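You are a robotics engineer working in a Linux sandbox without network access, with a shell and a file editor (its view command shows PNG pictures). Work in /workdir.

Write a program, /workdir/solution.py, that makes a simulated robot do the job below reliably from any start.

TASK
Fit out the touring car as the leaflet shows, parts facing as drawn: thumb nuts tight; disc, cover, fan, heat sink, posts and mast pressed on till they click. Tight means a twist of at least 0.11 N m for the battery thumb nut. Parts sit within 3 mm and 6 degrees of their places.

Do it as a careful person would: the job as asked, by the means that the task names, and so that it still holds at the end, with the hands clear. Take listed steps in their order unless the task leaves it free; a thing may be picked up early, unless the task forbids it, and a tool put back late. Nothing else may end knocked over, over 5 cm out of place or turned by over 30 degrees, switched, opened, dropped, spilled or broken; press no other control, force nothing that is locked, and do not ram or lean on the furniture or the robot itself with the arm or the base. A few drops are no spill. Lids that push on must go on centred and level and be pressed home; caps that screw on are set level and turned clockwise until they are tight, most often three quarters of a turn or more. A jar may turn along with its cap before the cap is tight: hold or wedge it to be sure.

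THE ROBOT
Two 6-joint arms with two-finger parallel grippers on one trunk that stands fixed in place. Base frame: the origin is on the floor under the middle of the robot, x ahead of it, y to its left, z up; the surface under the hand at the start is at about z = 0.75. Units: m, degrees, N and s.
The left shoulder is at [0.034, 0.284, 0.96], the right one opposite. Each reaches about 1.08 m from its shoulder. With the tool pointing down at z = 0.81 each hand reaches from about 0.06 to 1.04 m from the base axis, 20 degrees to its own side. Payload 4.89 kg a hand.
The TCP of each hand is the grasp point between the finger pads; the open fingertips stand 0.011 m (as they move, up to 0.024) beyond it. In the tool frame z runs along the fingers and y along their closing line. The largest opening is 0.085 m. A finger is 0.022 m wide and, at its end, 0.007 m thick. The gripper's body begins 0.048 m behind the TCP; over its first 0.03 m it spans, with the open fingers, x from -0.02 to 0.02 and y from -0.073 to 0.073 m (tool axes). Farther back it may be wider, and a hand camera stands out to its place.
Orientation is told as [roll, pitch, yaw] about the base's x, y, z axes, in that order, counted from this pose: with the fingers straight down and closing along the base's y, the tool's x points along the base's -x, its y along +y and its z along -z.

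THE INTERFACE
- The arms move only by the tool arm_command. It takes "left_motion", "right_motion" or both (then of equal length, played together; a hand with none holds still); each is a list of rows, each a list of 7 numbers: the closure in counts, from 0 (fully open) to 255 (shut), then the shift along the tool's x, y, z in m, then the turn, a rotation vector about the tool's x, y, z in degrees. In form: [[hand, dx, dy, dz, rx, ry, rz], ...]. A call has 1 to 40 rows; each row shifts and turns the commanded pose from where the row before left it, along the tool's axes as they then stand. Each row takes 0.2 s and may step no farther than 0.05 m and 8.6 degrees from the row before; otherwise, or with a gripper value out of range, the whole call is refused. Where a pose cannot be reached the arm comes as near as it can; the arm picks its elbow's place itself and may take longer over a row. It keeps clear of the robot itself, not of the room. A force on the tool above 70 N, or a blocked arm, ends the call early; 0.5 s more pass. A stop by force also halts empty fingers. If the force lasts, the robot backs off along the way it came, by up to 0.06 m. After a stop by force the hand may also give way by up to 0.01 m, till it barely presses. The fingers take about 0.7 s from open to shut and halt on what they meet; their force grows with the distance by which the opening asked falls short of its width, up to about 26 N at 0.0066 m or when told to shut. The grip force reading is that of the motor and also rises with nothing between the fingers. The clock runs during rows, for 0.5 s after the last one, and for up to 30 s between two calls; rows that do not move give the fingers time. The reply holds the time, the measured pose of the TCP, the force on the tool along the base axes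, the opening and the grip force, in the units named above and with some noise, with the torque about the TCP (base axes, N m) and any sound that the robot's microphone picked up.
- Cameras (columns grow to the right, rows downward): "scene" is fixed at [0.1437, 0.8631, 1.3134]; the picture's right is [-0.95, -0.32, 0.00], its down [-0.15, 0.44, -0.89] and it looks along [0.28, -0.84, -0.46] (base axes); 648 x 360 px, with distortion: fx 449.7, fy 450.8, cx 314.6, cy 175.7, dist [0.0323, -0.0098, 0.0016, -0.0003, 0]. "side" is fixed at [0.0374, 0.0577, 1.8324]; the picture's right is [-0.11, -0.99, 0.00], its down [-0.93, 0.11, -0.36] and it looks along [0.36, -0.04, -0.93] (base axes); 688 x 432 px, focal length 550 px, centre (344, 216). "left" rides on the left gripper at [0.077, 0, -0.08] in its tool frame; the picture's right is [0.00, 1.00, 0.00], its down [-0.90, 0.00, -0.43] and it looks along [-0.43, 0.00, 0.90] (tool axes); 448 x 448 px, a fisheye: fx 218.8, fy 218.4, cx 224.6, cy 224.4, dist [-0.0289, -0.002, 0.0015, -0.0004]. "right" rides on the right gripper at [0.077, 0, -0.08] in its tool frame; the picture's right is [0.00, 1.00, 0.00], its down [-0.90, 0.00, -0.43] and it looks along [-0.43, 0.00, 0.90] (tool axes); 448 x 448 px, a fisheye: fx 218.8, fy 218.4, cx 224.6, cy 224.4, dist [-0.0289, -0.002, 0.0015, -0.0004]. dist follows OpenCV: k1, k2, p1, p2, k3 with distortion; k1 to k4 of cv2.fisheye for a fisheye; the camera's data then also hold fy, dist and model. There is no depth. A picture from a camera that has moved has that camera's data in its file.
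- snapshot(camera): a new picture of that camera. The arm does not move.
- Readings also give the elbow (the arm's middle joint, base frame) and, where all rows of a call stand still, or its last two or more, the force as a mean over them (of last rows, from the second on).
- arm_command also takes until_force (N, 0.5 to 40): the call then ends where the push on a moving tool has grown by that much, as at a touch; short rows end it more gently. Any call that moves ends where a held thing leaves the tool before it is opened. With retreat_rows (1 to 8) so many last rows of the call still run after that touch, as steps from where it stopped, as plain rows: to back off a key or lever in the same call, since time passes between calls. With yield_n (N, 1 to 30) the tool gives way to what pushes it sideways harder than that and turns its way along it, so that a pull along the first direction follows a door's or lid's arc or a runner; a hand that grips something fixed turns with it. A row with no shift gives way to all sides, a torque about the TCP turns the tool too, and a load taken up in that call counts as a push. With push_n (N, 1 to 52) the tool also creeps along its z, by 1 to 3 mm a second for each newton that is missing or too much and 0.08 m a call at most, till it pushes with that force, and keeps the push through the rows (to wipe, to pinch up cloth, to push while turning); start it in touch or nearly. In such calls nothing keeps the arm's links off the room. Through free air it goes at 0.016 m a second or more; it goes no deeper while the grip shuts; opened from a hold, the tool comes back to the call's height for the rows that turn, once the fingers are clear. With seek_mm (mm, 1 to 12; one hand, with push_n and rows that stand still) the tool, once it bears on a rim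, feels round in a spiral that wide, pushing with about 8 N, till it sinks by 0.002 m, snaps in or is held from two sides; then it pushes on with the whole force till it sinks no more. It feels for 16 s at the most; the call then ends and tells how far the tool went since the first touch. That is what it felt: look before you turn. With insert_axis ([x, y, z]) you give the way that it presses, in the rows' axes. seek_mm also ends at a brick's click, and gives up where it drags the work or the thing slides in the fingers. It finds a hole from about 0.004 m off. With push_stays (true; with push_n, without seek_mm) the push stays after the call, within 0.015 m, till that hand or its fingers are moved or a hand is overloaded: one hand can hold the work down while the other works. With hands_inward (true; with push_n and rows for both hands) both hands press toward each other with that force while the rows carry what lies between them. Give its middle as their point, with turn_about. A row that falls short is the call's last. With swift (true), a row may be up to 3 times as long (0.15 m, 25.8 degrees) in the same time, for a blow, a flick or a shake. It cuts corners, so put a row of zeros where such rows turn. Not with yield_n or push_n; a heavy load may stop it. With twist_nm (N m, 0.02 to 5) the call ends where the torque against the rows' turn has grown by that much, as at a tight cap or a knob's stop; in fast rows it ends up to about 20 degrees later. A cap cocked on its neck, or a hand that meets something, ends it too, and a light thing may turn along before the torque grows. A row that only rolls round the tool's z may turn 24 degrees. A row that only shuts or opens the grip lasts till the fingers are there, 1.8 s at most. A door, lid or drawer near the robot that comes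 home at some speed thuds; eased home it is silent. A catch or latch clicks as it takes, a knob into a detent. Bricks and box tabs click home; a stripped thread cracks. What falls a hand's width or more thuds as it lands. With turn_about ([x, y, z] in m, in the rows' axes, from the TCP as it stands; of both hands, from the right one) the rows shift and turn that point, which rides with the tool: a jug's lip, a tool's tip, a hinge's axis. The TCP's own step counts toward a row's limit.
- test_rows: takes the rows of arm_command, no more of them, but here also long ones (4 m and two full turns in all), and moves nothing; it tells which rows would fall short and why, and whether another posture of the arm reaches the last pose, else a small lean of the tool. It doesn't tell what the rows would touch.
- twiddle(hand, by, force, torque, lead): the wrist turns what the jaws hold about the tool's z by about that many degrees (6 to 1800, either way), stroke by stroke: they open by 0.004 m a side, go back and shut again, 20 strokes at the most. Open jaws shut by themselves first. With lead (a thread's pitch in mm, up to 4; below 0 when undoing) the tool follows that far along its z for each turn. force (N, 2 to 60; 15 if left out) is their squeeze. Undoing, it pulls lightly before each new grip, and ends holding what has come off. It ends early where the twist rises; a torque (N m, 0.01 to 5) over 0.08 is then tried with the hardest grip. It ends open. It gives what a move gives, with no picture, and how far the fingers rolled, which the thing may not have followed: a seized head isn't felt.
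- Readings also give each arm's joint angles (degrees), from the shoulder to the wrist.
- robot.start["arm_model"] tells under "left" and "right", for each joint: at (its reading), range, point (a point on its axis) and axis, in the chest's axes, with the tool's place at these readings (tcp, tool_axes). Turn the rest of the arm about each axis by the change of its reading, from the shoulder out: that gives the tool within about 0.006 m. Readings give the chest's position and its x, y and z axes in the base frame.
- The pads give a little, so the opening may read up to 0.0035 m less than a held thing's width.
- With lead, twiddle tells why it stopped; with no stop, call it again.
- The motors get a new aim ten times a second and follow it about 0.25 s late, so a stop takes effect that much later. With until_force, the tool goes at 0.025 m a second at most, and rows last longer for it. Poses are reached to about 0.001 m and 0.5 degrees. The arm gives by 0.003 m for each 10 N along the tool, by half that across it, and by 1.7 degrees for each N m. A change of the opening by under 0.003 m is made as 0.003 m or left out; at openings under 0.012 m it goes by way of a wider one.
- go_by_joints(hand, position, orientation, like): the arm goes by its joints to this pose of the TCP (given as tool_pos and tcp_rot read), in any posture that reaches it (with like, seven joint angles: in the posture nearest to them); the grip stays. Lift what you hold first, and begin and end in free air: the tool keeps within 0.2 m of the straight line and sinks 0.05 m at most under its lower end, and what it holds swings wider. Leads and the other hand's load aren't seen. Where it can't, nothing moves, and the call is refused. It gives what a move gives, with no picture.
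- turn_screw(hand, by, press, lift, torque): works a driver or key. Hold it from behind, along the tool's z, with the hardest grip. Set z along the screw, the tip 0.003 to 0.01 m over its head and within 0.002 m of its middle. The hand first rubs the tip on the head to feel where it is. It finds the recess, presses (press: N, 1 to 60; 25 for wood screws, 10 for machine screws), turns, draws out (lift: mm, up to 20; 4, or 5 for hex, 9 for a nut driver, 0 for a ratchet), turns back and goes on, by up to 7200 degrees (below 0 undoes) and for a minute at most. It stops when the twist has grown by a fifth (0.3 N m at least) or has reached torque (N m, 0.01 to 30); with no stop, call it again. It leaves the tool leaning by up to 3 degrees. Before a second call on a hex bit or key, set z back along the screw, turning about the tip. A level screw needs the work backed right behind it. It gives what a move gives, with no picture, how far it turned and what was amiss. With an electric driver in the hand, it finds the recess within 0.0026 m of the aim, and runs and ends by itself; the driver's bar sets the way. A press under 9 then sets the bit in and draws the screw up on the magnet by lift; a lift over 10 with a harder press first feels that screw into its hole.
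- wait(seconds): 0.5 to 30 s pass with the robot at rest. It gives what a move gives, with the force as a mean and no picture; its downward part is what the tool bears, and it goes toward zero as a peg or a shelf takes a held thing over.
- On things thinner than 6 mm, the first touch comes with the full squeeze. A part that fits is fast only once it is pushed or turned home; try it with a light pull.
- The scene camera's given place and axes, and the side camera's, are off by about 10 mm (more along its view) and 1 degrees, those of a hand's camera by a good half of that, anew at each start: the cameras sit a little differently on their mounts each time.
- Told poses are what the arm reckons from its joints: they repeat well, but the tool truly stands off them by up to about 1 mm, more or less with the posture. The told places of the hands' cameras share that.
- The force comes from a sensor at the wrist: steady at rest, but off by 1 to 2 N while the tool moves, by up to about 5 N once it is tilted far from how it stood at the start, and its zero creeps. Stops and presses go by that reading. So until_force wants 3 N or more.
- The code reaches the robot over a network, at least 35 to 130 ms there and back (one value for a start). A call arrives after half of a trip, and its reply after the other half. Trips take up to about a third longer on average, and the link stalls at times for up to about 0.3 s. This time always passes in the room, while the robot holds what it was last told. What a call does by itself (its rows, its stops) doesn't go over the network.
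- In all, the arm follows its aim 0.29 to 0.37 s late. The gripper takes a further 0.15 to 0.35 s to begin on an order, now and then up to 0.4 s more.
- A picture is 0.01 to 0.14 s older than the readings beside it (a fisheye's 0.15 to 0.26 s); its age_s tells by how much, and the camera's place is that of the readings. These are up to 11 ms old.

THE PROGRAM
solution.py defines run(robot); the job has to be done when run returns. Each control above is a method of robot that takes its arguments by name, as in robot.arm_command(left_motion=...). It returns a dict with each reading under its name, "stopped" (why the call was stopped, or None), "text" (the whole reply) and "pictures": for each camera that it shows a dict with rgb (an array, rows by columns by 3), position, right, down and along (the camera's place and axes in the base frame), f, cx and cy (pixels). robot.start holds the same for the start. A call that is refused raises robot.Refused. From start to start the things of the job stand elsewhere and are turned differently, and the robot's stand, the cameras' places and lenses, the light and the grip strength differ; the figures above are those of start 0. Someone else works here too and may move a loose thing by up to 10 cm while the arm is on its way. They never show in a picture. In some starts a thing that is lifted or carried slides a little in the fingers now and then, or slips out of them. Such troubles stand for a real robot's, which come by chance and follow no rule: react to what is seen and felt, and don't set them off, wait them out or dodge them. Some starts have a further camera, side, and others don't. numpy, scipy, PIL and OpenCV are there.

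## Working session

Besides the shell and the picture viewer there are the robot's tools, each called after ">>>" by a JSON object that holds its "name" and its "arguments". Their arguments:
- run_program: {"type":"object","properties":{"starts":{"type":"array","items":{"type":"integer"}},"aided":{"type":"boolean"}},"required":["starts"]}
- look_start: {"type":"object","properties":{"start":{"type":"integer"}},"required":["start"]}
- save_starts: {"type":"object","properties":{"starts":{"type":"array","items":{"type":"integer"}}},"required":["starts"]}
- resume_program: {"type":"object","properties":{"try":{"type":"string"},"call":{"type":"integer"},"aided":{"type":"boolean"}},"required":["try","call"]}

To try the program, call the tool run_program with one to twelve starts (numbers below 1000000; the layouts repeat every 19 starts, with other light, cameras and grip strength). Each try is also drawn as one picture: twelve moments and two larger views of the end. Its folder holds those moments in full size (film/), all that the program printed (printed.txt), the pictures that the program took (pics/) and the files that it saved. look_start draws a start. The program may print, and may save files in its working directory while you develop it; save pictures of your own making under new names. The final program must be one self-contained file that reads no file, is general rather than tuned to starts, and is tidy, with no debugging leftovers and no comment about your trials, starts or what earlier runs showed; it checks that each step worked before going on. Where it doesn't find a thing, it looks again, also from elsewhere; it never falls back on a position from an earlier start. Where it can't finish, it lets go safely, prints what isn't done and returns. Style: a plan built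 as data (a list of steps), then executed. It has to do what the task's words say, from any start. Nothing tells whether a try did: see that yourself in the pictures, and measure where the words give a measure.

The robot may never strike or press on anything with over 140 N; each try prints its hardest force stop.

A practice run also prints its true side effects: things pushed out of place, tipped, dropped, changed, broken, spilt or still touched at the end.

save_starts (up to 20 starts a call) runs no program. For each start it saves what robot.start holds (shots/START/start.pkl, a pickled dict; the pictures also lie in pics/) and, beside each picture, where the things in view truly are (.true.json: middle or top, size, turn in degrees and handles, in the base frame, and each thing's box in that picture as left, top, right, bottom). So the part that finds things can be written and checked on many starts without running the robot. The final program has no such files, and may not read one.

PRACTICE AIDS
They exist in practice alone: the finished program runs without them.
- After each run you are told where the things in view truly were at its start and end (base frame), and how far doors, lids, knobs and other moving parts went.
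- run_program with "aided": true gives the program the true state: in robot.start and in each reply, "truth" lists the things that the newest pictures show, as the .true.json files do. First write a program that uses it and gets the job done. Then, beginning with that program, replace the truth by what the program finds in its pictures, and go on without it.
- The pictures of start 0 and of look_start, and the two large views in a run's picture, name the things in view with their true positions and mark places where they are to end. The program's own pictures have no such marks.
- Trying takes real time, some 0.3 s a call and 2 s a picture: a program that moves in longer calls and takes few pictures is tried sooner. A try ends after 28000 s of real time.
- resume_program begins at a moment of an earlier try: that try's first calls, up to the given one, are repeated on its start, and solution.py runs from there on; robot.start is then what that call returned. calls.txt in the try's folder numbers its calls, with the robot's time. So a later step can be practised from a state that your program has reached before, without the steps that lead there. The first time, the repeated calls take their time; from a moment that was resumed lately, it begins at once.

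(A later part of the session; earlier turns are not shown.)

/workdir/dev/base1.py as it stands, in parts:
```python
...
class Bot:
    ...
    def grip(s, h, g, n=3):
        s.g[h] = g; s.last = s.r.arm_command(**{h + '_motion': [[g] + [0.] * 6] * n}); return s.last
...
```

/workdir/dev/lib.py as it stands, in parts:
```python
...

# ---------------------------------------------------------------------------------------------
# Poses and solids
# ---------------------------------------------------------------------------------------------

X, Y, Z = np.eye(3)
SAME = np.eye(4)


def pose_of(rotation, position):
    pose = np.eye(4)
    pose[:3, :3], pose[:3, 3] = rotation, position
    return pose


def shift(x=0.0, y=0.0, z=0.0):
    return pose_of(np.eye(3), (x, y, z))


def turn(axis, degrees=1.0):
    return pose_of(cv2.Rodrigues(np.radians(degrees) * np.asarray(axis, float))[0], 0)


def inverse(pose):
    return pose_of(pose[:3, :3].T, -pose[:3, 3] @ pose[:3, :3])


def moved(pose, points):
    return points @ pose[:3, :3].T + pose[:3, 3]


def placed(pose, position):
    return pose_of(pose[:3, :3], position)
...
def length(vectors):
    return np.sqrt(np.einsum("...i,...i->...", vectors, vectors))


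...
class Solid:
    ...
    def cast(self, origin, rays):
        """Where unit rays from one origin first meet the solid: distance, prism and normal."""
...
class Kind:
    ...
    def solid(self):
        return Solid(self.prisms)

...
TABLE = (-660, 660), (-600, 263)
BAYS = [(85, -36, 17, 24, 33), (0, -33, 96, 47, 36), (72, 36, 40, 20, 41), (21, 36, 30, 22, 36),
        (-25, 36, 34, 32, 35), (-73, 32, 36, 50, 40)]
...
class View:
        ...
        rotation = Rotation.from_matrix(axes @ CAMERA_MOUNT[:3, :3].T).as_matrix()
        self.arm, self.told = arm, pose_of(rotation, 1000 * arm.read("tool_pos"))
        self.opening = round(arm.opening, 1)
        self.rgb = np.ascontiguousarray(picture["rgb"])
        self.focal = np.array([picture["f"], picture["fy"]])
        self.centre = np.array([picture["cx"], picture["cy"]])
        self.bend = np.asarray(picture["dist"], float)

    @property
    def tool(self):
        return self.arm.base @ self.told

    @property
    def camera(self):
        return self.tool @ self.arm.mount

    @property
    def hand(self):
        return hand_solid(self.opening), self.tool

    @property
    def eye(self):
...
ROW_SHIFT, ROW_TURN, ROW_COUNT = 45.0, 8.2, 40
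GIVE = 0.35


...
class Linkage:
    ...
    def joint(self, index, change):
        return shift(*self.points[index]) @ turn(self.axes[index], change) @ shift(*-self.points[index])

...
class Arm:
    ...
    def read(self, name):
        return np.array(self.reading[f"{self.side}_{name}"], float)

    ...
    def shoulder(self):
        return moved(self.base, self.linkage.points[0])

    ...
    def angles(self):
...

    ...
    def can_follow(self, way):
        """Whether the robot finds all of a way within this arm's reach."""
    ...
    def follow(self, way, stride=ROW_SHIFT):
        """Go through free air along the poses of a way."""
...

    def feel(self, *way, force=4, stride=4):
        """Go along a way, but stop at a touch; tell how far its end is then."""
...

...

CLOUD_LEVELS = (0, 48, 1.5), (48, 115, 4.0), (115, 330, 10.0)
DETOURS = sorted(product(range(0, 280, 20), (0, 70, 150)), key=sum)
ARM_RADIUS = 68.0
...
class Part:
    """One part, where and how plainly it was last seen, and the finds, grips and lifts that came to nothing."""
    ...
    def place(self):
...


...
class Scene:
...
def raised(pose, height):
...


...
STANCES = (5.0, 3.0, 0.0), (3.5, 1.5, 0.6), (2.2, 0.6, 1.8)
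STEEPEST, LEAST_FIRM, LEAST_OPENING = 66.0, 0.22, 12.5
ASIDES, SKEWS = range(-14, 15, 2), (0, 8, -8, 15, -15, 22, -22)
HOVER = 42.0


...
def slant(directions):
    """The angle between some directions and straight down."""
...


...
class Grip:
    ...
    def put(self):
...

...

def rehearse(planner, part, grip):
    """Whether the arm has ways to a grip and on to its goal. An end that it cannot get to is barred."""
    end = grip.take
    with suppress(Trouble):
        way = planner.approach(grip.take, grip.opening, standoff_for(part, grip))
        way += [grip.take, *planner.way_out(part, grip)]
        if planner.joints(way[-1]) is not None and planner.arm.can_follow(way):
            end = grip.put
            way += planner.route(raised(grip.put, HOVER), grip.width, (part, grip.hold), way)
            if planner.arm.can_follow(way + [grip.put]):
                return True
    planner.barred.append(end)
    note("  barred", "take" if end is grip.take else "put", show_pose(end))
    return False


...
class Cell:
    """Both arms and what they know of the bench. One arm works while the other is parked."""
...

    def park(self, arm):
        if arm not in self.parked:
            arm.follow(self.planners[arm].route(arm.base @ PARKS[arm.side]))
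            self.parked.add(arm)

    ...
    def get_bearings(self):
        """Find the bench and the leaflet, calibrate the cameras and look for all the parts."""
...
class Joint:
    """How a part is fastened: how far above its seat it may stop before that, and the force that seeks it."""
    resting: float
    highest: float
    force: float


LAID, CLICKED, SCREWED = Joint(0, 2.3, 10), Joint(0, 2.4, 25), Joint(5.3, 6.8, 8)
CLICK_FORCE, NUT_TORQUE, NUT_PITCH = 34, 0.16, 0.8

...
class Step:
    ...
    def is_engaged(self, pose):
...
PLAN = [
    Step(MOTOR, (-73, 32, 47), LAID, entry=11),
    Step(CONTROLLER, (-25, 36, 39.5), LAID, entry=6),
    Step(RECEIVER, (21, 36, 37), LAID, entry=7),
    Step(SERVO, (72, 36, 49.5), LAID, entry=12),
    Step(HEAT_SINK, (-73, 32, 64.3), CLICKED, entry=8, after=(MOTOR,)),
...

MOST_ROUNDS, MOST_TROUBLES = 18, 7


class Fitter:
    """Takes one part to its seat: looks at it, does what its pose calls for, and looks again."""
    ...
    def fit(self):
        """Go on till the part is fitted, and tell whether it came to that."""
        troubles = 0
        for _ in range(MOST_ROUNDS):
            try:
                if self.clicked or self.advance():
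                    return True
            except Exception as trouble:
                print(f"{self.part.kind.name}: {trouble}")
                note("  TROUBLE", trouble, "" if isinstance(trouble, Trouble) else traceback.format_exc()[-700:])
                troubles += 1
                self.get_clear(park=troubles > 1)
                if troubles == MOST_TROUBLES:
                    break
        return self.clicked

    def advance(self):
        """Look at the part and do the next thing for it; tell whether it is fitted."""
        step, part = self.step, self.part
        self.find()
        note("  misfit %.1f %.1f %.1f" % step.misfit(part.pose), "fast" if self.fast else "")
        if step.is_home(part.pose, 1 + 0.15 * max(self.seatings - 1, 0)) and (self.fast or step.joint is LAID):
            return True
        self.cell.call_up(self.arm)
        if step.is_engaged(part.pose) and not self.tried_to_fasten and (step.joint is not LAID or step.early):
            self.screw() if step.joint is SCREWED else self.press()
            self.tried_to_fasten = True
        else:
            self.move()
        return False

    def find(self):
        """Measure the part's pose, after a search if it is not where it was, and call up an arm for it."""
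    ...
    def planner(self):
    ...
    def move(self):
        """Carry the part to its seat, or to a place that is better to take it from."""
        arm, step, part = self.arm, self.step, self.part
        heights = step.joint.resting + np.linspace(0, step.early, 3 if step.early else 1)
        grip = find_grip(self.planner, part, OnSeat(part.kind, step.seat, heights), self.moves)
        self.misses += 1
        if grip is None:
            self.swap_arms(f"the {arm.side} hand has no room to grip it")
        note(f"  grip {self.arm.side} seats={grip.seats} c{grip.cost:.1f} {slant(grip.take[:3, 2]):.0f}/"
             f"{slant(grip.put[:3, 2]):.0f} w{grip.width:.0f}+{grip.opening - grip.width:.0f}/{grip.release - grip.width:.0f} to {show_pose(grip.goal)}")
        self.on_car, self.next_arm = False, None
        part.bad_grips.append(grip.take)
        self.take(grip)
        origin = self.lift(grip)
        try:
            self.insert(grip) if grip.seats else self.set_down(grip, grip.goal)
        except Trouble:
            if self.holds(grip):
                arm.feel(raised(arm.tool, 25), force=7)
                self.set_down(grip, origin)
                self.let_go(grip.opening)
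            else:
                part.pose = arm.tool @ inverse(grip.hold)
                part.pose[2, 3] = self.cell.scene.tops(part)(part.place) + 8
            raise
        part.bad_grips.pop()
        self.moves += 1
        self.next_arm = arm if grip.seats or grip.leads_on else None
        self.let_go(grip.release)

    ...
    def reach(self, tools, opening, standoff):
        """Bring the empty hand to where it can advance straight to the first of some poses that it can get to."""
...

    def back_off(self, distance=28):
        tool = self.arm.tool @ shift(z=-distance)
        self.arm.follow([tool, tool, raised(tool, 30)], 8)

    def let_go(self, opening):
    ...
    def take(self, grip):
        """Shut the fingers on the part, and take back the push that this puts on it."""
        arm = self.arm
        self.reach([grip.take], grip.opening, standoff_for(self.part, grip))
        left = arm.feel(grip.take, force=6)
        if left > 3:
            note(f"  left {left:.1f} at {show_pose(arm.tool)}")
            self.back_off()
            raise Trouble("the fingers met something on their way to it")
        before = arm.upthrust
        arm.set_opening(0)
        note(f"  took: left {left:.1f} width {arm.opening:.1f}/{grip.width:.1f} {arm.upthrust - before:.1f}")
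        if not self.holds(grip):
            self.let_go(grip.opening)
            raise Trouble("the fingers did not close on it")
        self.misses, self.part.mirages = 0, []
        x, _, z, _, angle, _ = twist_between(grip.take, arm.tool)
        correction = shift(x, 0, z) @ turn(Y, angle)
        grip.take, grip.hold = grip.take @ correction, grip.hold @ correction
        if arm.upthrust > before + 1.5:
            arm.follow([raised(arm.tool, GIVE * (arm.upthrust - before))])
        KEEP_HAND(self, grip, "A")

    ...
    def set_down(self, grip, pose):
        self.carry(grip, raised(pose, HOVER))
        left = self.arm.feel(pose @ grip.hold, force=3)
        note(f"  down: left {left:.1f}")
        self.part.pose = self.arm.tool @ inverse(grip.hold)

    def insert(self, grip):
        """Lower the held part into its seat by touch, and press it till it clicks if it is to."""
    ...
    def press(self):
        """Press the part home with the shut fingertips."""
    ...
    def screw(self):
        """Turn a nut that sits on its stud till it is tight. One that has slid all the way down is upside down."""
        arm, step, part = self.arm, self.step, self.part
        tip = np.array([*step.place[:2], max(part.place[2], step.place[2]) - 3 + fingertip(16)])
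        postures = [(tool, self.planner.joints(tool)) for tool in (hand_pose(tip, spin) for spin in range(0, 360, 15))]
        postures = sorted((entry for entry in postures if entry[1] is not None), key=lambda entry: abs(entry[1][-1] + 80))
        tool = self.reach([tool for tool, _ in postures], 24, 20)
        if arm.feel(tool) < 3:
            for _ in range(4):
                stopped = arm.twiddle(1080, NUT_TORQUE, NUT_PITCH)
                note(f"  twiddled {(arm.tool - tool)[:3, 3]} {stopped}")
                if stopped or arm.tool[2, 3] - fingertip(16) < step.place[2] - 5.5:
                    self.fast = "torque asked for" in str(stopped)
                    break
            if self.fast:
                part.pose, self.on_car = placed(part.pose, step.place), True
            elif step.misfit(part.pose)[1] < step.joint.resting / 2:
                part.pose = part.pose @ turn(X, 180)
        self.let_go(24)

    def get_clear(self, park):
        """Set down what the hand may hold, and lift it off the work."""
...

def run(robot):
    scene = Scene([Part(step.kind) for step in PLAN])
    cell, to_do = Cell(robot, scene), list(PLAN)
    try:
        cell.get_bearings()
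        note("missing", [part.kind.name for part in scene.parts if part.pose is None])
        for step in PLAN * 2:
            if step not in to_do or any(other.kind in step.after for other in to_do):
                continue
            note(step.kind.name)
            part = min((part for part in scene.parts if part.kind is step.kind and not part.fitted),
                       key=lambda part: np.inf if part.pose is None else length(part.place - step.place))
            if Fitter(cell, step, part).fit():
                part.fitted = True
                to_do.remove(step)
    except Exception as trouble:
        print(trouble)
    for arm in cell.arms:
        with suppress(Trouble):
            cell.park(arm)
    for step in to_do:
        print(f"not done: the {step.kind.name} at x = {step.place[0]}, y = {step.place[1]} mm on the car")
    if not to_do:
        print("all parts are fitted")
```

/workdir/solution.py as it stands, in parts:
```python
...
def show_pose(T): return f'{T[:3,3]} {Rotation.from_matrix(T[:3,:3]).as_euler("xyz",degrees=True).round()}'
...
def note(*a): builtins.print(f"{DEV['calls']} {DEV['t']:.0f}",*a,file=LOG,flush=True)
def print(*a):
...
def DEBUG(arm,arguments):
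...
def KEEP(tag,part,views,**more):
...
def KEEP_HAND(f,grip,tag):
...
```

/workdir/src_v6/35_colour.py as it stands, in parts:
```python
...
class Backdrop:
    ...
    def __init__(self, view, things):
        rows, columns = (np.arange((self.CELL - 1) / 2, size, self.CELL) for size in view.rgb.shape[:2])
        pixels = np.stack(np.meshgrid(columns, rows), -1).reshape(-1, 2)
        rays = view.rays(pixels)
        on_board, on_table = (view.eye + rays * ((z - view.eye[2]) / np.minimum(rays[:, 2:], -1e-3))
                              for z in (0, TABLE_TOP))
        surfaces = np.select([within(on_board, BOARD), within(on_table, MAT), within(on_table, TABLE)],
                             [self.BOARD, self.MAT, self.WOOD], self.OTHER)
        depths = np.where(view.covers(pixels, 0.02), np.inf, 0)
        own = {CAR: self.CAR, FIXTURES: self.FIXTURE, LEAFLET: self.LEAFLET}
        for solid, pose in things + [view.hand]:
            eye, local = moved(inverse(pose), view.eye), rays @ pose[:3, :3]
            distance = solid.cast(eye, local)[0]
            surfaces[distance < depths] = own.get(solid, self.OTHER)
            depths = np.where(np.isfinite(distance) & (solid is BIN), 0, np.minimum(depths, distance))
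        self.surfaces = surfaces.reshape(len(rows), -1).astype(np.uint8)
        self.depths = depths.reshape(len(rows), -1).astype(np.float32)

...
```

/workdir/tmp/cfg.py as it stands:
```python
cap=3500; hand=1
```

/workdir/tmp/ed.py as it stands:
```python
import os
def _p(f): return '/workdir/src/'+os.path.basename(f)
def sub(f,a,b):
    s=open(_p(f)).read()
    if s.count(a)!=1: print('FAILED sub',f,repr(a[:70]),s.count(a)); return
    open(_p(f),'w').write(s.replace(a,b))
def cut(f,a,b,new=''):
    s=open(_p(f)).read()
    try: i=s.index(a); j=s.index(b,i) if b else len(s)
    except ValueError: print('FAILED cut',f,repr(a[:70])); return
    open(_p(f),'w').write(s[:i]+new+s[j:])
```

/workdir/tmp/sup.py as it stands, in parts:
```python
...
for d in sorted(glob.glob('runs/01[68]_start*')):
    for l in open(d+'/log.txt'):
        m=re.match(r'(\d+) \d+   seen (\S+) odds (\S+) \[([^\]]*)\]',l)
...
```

View /workdir/tmp/o.png

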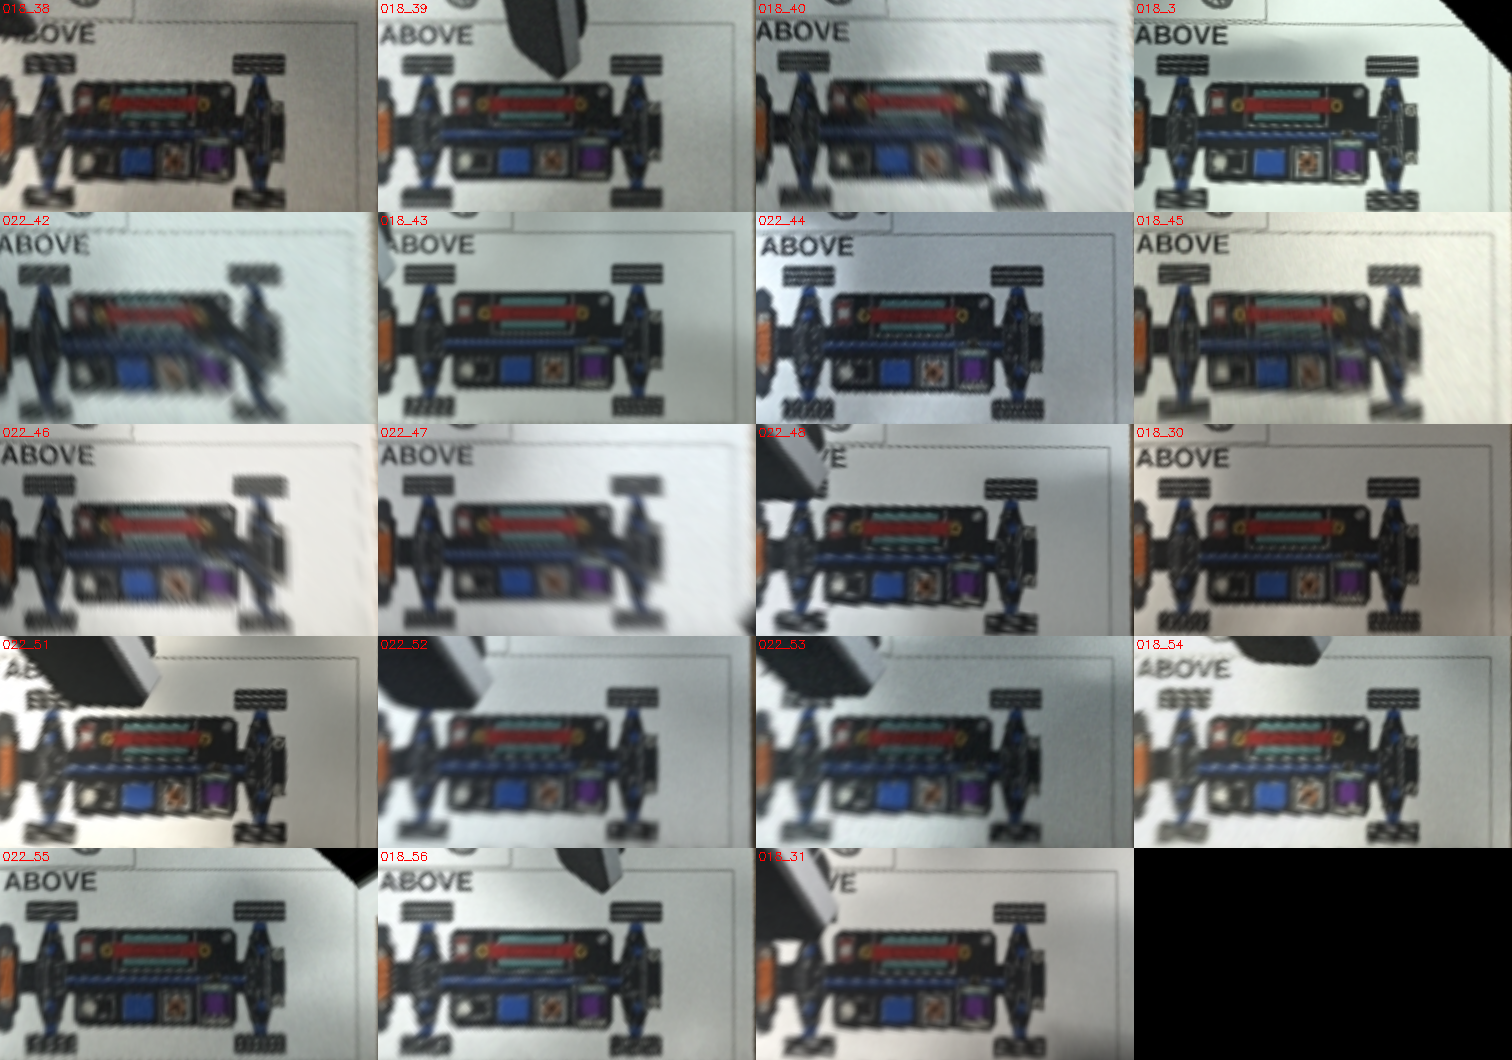

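```bash
cd /workdir; grep -B7 -A3 "  short" runs/022_start*/log.txt | cut -c1-260 | sed 's#runs/022_start##; s#/log.txt##' | head -70; grep -h TROUBLE runs/022_start*/log.txt | cut -d' ' -f3- | cut -c1-100 | sort | uniq -c | sort -rn
```

```text
44-937 1762   pressed [-0.7 -0.4 -1.5]
44-938 1764 post
44-948 1778   seen 0.69 odds 2.3 [312.7 221.4  -7.6] [ 88. -58. -68.]
44-948 1778   misfit 525.7 -106.3 88.8 
44-953 1778   grip left seats=True c10.2 46/45 w13+4/10 to [-150.   -28.   102.7] [   0.    0. -105.]
44-959 1796   took: left 1.5 width 12.7/13.0 0.2
44-966 1812   at [-0.5 -0.5  3.3]
44:968 1815   short [-20.3  -1.7 -30.   -0.2  -0.2   0. ] [ 42.9  79.    1.2  46.5 121.1 142.8] t: 1815.4
44-left_tool_pos: [0.6194, -0.1116, 0.8797]
44-left_tcp_rot: [-0.5, -44.6, 90.4]
44-left_contact_force: [-0.2, 2.8, -1.2]
--
48-568 908       > push_n=10 seek_mm=3 z=62.4 F=[-2. -0.  1.] w=23.9 it sank and bears again, or is held from two sides 
48-568 908   at [0.4 0.  4.3]
48-571 912       > until_force=4 z=62.4 F=[-2. -0.  1.] w=23.9 TOUCH 
48-571 912   at [-0.2  0.1  4.3]
48-572 918       > push_n=10 seek_mm=6 z=62.5 F=[0. 0. 0.] w=23.9 it sank and bears again, or is held from two sides 
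48-572 918   at [-0.8  1.3  4.4]
48-576 923       >  z=135.6 F=[-1. -0. -0.] w=0.0 the held thing left the tool 
48:576 923   short [-281.6 -272.    73.8    1.2   -1.2  -41.4] [ 15.3  32.5  84.1 117.5  89.5  96.5] t: 923.4
48-left_tool_pos: [0.3803, 0.4997, 1.1509]
48-left_tcp_rot: [0.0, 0.1, -0.2]
48-left_contact_force: [1.0, -0.3, -0.3]
--
48-1108 2049   misfit 153.2 -65.7 88.9 
48-1113 2049   grip left seats=True c5.1 59/30 w13+7/10 to [184. -30.  75.] [0. 0. 0.]
48-1119 2067   took: left 0.3 width 12.7/13.0 -0.1
48-1127 2085       > until_force=4 z=82.6 F=[ 3. -1. -1.] w=12.7 TOUCH 
48-1127 2085   at [ 0.4 -0.7  8.1]
48-1128 2088       > push_n=25 seek_mm=3 z=73.6 F=[ 4. -1.  1.] w=12.7 it sank and bears again, or is held from two sides snap
48-1128 2088   at [ 0.4 -0.6 -0.4]
48:1130 2092   short [ -6.2   0.4 -14.8   0.2  -0.3  -0.1] [  15.    77.1    1.1   47.6   81.9 -166.9] t: 2092.2
48-left_tool_pos: [0.7528, 0.0603, 0.8782]
48-left_tcp_rot: [0.2, -31.5, -179.7]
48-left_contact_force: [3.1, -0.9, -1.4]
--
52-653 1015   misfit 0.4 -0.4 0.5 
52-653 1015 transponder
52-665 1038   seen 0.44 odds 2.4 [-414.9   14.1   -9.8] [ 0. -2. 20.]
52-665 1038   misfit 502.4 -44.8 20.5 
52-670 1038   grip right seats=True c2.2 2/0 w24+7/10 to [ 85. -36.  35.] [0. 0. 0.]
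52-676 1048   took: left 0.3 width 23.9/24.0 0.2
52-680 1056       >  z=141.5 F=[ 0.  0. -0.] w=0.0 the held thing left the tool thud
52:680 1056   short [-369.1 -145.    48.1    0.8    1.4   16. ] [  -6.9    7.4  118.6  124.9   89.  -112.8] t: 1056.1
52-left_tool_pos: [0.3805, 0.5005, 1.1503]
52-left_tcp_rot: [0.0, 0.2, 0.1]
52-left_contact_force: [-0.8, 1.1, -0.6]
--
52-1078 1979   pressed [ 0.1 -0.  -1.5]
52-1079 1982 post
52-1089 1995   seen 0.44 odds 1.2 [265.  123.1  22. ] [ -1.   0. -13.]
52-1089 1995   misfit 425.7 -76.7 0.8 
52-1094 1995   grip left seats=True c0.7 1/0 w7+10/10 to [-150.    28.    98.7] [ 0.  0. 30.]
52-1100 2006   took: left 0.5 width 6.8/7.0 0.2
52-1104 2014       >  z=158.2 F=[-1.  1. -0.] w=0.0 the held thing left the tool thud
52:1104 2014   short [-261.7  -64.2  -19.5    0.2   -0.1  -18.1] [ 25.2   9.1 113.9 123.4  90.2 -37.9] t: 2013.8
52-left_tool_pos: [0.4536, 0.0879, 0.9249]
52-left_tcp_rot: [0.4, -0.2, -63.1]
52-left_contact_force: [-1.4, 1.2, -0.2]
--
55-327 575       > until_force=3 z=28.9 F=[ 0.  0. -0.] w=30.0 TOUCH 
55-327 575   down: left 0.6
55-339 591   seen 0.75 odds 2.6 [259.6 -65.4   8.3] [0. 1. 0.]
55-339 591   misfit 259.3 -28.7 0.8 
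55-344 591   grip left seats=True c0.7 1/0 w22+10/10 to [21. 36. 37.] [0. 0. 0.]
55-350 603   took: left 0.9 width 21.9/22.0 0.0
55-354 609       >  z=140.6 F=[ 0.  1. -0.] w=0.0 the held thing left the tool 
55:354 609   short [-226.8  -98.1   40.    -0.5    0.2    0.2] [ -3.3  33.5  81.5 114.5  89.6 -93.1] t: 609.3
55-left_tool_pos: [0.7545, 0.324, 0.9063]
55-left_tcp_rot: [-0.4, -0.4, -89.8]
      6   TROUBLE the fingers did not close on it 
      6   TROUBLE it did not go in 
      4   TROUBLE the left arm did not arrive: it fell short 
      3   TROUBLE it slipped out of the fingers 
      1   TROUBLE the right hand has no room to grip it 
      1   TROUBLE the right arm did not arrive: stopped in row 9 (right hand): the held thing left the tool;
      1   TROUBLE the right arm did not arrive: stopped in row 6 (right hand): the held thing left the tool;
      1   TROUBLE the left hand has no room to grip it 
      1   TROUBLE the left arm did not arrive: stopped in row 4 (left hand): the held thing left the tool; t
      1   TROUBLE the left arm did not arrive: stopped in row 10 (left hand): the held thing left the tool; 
      1   TROUBLE the fingers met something on their way to it 
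      1   TROUBLE it did not come free 
```

```bash
cd /workdir; PYTHONPATH=tmp python3 - <<'E'
from ed import *
# hooks become whole lines that the build strips
sub('70_skills.py','''        note(f"  grip {self.arm.side} seats={grip.seats} c{grip.cost:.1f} {slant(grip.take[:3, 2]):.0f}/"
             f"{slant(grip.put[:3, 2]):.0f} w''','''        note(f"  grip {self.arm.side} seats={grip.seats} c{grip.cost:.1f} {slant(grip.take[:3, 2]):.0f}/{slant(grip.put[:3, 2]):.0f} w''')
sub('70_skills.py','''        left = arm.feel(grip.take, force=6)
        if left > 3:
            note(f"  left {left:.1f} at {show_pose(arm.tool)}")
''','''        if arm.feel(grip.take, force=6) > 3:
            note(f"  left {length((arm.tool - grip.take)[:3, 3]):.1f} at {show_pose(arm.tool)}")
''')
sub('70_skills.py','note(f"  took: left {left:.1f} width','note(f"  took: left {length((arm.tool - grip.take)[:3, 3]):.1f} width')
sub('70_skills.py','''        left = self.arm.feel(pose @ grip.hold, force=3)
        note(f"  down: left {left:.1f}")
''','''        self.arm.feel(pose @ grip.hold, force=3)
        note(f"  down: left {length((self.arm.tool - pose @ grip.hold)[:3, 3]):.1f}")
''')
# plain branches
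sub('70_skills.py','''        if step.is_engaged(part.pose) and not self.tried_to_fasten and (step.joint is not LAID or step.early):
            self.screw() if step.joint is SCREWED else self.press()
            self.tried_to_fasten = True
        else:
            self.move()
        return False
''','''        if step.is_engaged(part.pose) and not self.tried_to_fasten and (step.joint is not LAID or step.early):
            fasten = self.screw if step.joint is SCREWED else self.press
            fasten()
            self.tried_to_fasten = True
        else:
            self.move()
        return False
''')
sub('70_skills.py','''            self.insert(grip) if grip.seats else self.set_down(grip, grip.goal)
''','''            if grip.seats:
                self.insert(grip)
            else:
                self.set_down(grip, grip.goal)
''')
sub('70_skills.py','''        postures = sorted((entry for entry in postures if entry[1] is not None), key=lambda entry: abs(entry[1][-1] + 80))
        tool = self.reach([tool for tool, _ in postures], 24, 20)
''','''        postures = [(abs(angles[-1] - WOUND_BACK), tool) for tool, angles in postures if angles is not None]
        tool = self.reach([tool for _, tool in sorted(postures, key=lambda entry: entry[0])], 24, 20)
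''')
sub('70_skills.py','''MOST_ROUNDS, MOST_TROUBLES = 18, 7
''','''# When to give up on a part, and the robot's time in seconds after which nothing more is begun.
MOST_ROUNDS, MOST_TROUBLES, CLOSING_TIME = 18, 7, 9000
# The angle of the wrist's last joint from which it has room for long strokes on a nut.
WOUND_BACK = -80
''')
sub('70_skills.py','''        for _ in range(MOST_ROUNDS):
            try:
''','''        for _ in range(MOST_ROUNDS):
            if troubles == MOST_TROUBLES or self.cell.time > CLOSING_TIME:
                break
            try:
''')
sub('70_skills.py','''                self.get_clear(park=troubles > 1)
                if troubles == MOST_TROUBLES:
                    break
''','''                self.get_clear(park=troubles > 1)
''')
sub('60_cell.py','''    def park(self, arm):
''','''    @property
    def time(self):
        return max(arm.reading["t"] for arm in self.arms)

    def park(self, arm):
''')
# the retreat is rehearsed too
sub('70_skills.py','''        tool = self.arm.tool @ shift(z=-distance)
        self.arm.follow([tool, tool, raised(tool, 30)], 8)
''','''        self.arm.follow(retreat(self.arm.tool, distance), 8)
''')
sub('70_skills.py','def back_off(self, distance=28):','def back_off(self, distance=RETREAT):')
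sub('52_grips.py','HOVER = 42.0\n','''# How far above its goal a part is brought through free air, and how far the open hand then draws back.
HOVER, RETREAT = 42.0, 28.0
''')
sub('52_grips.py','''def rehearse(planner, part, grip):
    """Whether the arm has ways to a grip and on to its goal. An end that it cannot get to is barred."""
''','''def retreat(tool, distance=RETREAT):
    """The way by which the open hand leaves a part: back along the fingers, a halt, and up."""
    back = tool @ shift(z=-distance)
    return [back, back, raised(back, 30)]


def rehearse(planner, part, grip):
    """Whether the arm has ways to a grip, on to its goal and away. An end that it cannot get to is barred."""
''')
sub('52_grips.py','''            if planner.arm.can_follow(way + [grip.put]):
                return True
''','''            way.append(grip.put)
            if planner.arm.can_follow(way) and planner.arm.can_follow(way + retreat(grip.put)):
                return True
''')
sub('52_grips.py','''STEEPEST, LEAST_FIRM, LEAST_OPENING = 66.0, 0.22, 12.5
''','''# The most that the hand may lean, the least share of a full grip, and the least opening it goes to directly.
STEEPEST, LEAST_FIRM, LEAST_OPENING = 66.0, 0.22, 12.5
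# The offsets of the pads along a handle, and the angles at which the fingers may meet it.
''')
sub('40_arm.py','''GIVE = 0.35
''','''# How far the arm gives for each newton on the tool.
GIVE = 0.35
''')
sub('50_planning.py','''CLOUD_LEVELS = (0, 48, 1.5), (48, 115, 4.0), (115, 330, 10.0)
DETOURS =''','''# From and to which distance round the hand's goal the scene is sampled, and how finely.
CLOUD_LEVELS = (0, 48, 1.5), (48, 115, 4.0), (115, 330, 10.0)
# How far a route may rise, and how far it may draw in towards the shoulder.
DETOURS =''')
sub('20_models.py','''BAYS = [(85''','''# Each bay's middle, the length and width of the part that it takes, and the top of its walls.
BAYS = [(85''')
# joints say what they end as
sub('70_skills.py','''    """How a part is fastened: how far above its seat it may stop before that, and the force that seeks it."""
    resting: float
''','''    """How a part is fastened: how far above its seat it may stop before that, and the force that seeks it."""
    outcome: str
    resting: float
''')
sub('70_skills.py','''LAID, CLICKED, SCREWED = Joint(0, 2.3, 10), Joint(0, 2.4, 25), Joint(5.3, 6.8, 8)
''','''LAID = Joint("seated", resting=0, highest=2.3, force=10)
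CLICKED = Joint("clicked on", resting=0, highest=2.4, force=25)
SCREWED = Joint("tight", resting=5.3, highest=6.8, force=8)
''')
sub('70_skills.py','''    @property
    def seat(self):
''','''    def __str__(self):
        return f"the {self.kind.name} at x = {self.place[0]}, y = {self.place[1]} mm on the car"

    @property
    def seat(self):
''')
cut('70_skills.py','def run(robot):','    if not to_do:','''# ---------------------------------------------------------------------------------------------
# The job
# ---------------------------------------------------------------------------------------------

def carry_out(cell, step):
    """Fit the nearest loose part of a step's kind, and tell whether that worked."""
    note(step.kind.name)
    part = min((part for part in cell.scene.parts if part.kind is step.kind and not part.fitted),
               key=lambda part: np.inf if part.pose is None else length(part.place - step.place))
    part.fitted = Fitter(cell, step, part).fit()
    return part.fitted


def run(robot):
    """Go through the plan in its order, and then once more through whatever is left of it."""
    cell, to_do = Cell(robot, Scene([Part(step.kind) for step in PLAN])), list(PLAN)
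    try:
        cell.get_bearings()
        note("missing", [part.kind.name for part in cell.scene.parts if part.pose is None])
        for step in PLAN * 2:
            if step in to_do and not any(other.kind in step.after for other in to_do) and carry_out(cell, step):
                to_do.remove(step)
                print(f"{step.joint.outcome}: {step}")
    except Exception as trouble:
        print(trouble)
    for arm in cell.arms:
        with suppress(Trouble):
            cell.park(arm)
    for step in to_do:
        print(f"not done: {step}")
''')
E
cat > build.py <<'E'
import glob,sys,re
src=''.join(open(f).read() for f in sorted(glob.glob('/workdir/src/*.py'))).rstrip()+'\n'
open('/workdir/dev/lib.py','w').write(src)
if len(sys.argv)>1:
    if sys.argv[1]=='final': out=re.sub(r'(?m)^ +(note|KEEP|KEEP_HAND|DEBUG)\(.*\n','',src)
    else: out=src+'\n\n'+''.join(open(f).read() for f in sys.argv[1:])
    open('/workdir/solution.py','w').write(out)
E
python3 build.py final; tail -48 solution.py; awk 'length>120{print FILENAME": "FNR": "length}' solution.py; grep -n "note\|KEEP\|DEBUG\|show_pose\|traceback" solution.py
cat > tmp/lint.py <<'E'
import ast,builtins,symtable,re,collections
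s=open('/workdir/solution.py').read(); t=ast.parse(s)
top=symtable.symtable(s,'s','exec'); defined={x.get_name() for x in top.get_symbols() if x.is_assigned() or x.is_imported()}
used=set()
def walk(tb):
    for x in tb.get_symbols():
        n=x.get_name()
        if x.is_global() and x.is_referenced():
            used.add(n)
            if n not in defined and not hasattr(builtins,n): print('undefined',n,tb.get_name())
    for c in tb.get_children(): walk(c)
walk(top)
print('unused globals',defined-used)
words=collections.Counter(re.findall(r'\w+',s))
for n in ast.walk(t):
    if isinstance(n,ast.FunctionDef):
        if words[n.name]<2: print('unused def',n.name)
        st={m.id for m in ast.walk(n) if isinstance(m,ast.Name) and isinstance(m.ctx,ast.Store)}|{a.arg for a in n.args.args}
        ld={m.id for m in ast.walk(n) if isinstance(m,ast.Name) and isinstance(m.ctx,ast.Load)}
        if st-ld-{'_','self'}: print('unused local',n.name,st-ld-{'_','self'})
ld={m.attr for m in ast.walk(t) if isinstance(m,ast.Attribute) and isinstance(m.ctx,ast.Load)}
print('attrs never read',{m.attr for m in ast.walk(t) if isinstance(m,ast.Attribute) and isinstance(m.ctx,ast.Store)}-ld)
E
python3 tmp/lint.py
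```

```text
                part.pose, self.on_car = placed(part.pose, step.place), True
            elif step.misfit(part.pose)[1] < step.joint.resting / 2:
                part.pose = part.pose @ turn(X, 180)
        self.let_go(24)

    def get_clear(self, park):
        """Set down what the hand may hold, and lift it off the work."""
        arm = self.arm
        if arm and arm not in self.cell.parked:
            with suppress(Trouble):
                if arm.counts == counts_for(0) and arm.opening > 1:
                    arm.feel(raised(arm.tool, -150), force=3)
                    self.let_go(min(max(arm.opening + 8, LEAST_OPENING), WIDE_OPEN))
                arm.feel(raised(arm.tool, max(120 - arm.tool[2, 3], 5)), force=7)
                if park:
                    self.cell.park(arm)


# ---------------------------------------------------------------------------------------------
# The job
# ---------------------------------------------------------------------------------------------

def carry_out(cell, step):
    """Fit the nearest loose part of a step's kind, and tell whether that worked."""
    part = min((part for part in cell.scene.parts if part.kind is step.kind and not part.fitted),
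               key=lambda part: np.inf if part.pose is None else length(part.place - step.place))
    part.fitted = Fitter(cell, step, part).fit()
    return part.fitted


def run(robot):
    """Go through the plan in its order, and then once more through whatever is left of it."""
    cell, to_do = Cell(robot, Scene([Part(step.kind) for step in PLAN])), list(PLAN)
    try:
        cell.get_bearings()
        for step in PLAN * 2:
            if step in to_do and not any(other.kind in step.after for other in to_do) and carry_out(cell, step):
                to_do.remove(step)
                print(f"{step.joint.outcome}: {step}")
    except Exception as trouble:
        print(trouble)
    for arm in cell.arms:
        with suppress(Trouble):
            cell.park(arm)
    for step in to_do:
        print(f"not done: {step}")
    if not to_do:
        print("all parts are fitted")
unused globals {'run'}
unused local find_leaflet {'row'}
unused def __post_init__
unused local pose {'hold'}
unused def __str__
attrs never read set()
```

```bash
cd /workdir; grep -h "end cpu" runs/022_start*/log.txt; free -m; cat /sys/fs/cgroup/memory.max /sys/fs/cgroup/memory.peak 2>/dev/null; nproc
```

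```text
1030 1909 end cpu 183 ['410188', '294972']
989 1849 end cpu 145 ['410468', '339460']
1004 1940 end cpu 141 ['410292', '270472']
1003 1923 end cpu 137 ['416620', '355964']
1230 2282 end cpu 190 ['404996', '274868']
973 1809 end cpu 139 ['410076', '273104']
1258 2283 end cpu 223 ['440472', '291772']
991 1827 end cpu 144 ['410836', '288428']
1504 3154 end cpu 203 ['428892', '293748']
1078 1988 end cpu 140 ['415028', '290948']
1116 2043 end cpu 171 ['410256', '296576']
1113 2067 end cpu 161 ['412048', '287592']
               total        used        free      shared  buff/cache   available
Mem:            3984         380        3250          13         614        3603
Swap:              0           0           0
2
```

```bash
cd /workdir; PYTHONPATH=tmp python3 - <<'E'
from ed import *
sub('35_colour.py','''            distance = solid.cast(eye, local)[0]
''','''            distance = np.concatenate([solid.cast(eye, band)[0] for band in np.array_split(local, 8)])
''')
E
sed -i 's/^tracemalloc.start()/#/; s/^wrap(lib/#/' tmp/mem.py; echo 'print([ (p.kind.name,p.place.round(1)) for p in S.parts if p.pose is not None][:6], sum(p.pose is None for p in S.parts))' >> tmp/mem.py; ./py tmp/mem.py; grep -m3 "seen" runs/022_start44/log.txt
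```

```text
start [11, 11, 4, 7]
libs [78, 78, 36, 41]
lib [93, 93, 50, 43]
views 33 [123, 123, 79, 44]
found 20 s [310, 301, 252, 48]
0
{'codes': (dtype('uint16'), 392), 'depths': (dtype('float32'), 784), 'usual': (dtype('float32'), 784), 'ridges': (dtype('uint8'), 1568)}
[('motor', array([-92.5, 239.8,   1.8])), ('speed controller', array([ 195. , -119.6,    4.5])), ('receiver', array([ 96.5, 220. ,  -7. ])), ('servo', array([296.7,  35.1,  21.1])), ('heat sink', array([-287.1, -122.3,   -0.4])), ('fan', array([344.8,  67.3,   6.1]))] 0
114 159   seen 0.64 odds 2.3 [-91.3 240.4   2.5] [-0.  2. 83.]
145 208   seen 0.63 odds 1.7 [-71.3  33.   47.4] [-0. -1.  0.]
154 226   seen 0.58 odds 0.7 [ 195.  -118.9    5.4] [ 25. -20.  37.]
```

```bash
cd /workdir; python3 build.py final; python3 tmp/lint.py; rm -rf src_v7; cp -r src src_v7; cp solution.py final_v7.py; rm -f tmp/stop; md5sum solution.py
```

```text
unused globals {'run'}
unused local find_leaflet {'row'}
unused def __post_init__
unused local pose {'hold'}
unused def __str__
attrs never read set()
21f98fae44a7f2ceef070a48a235d75c  solution.py
```

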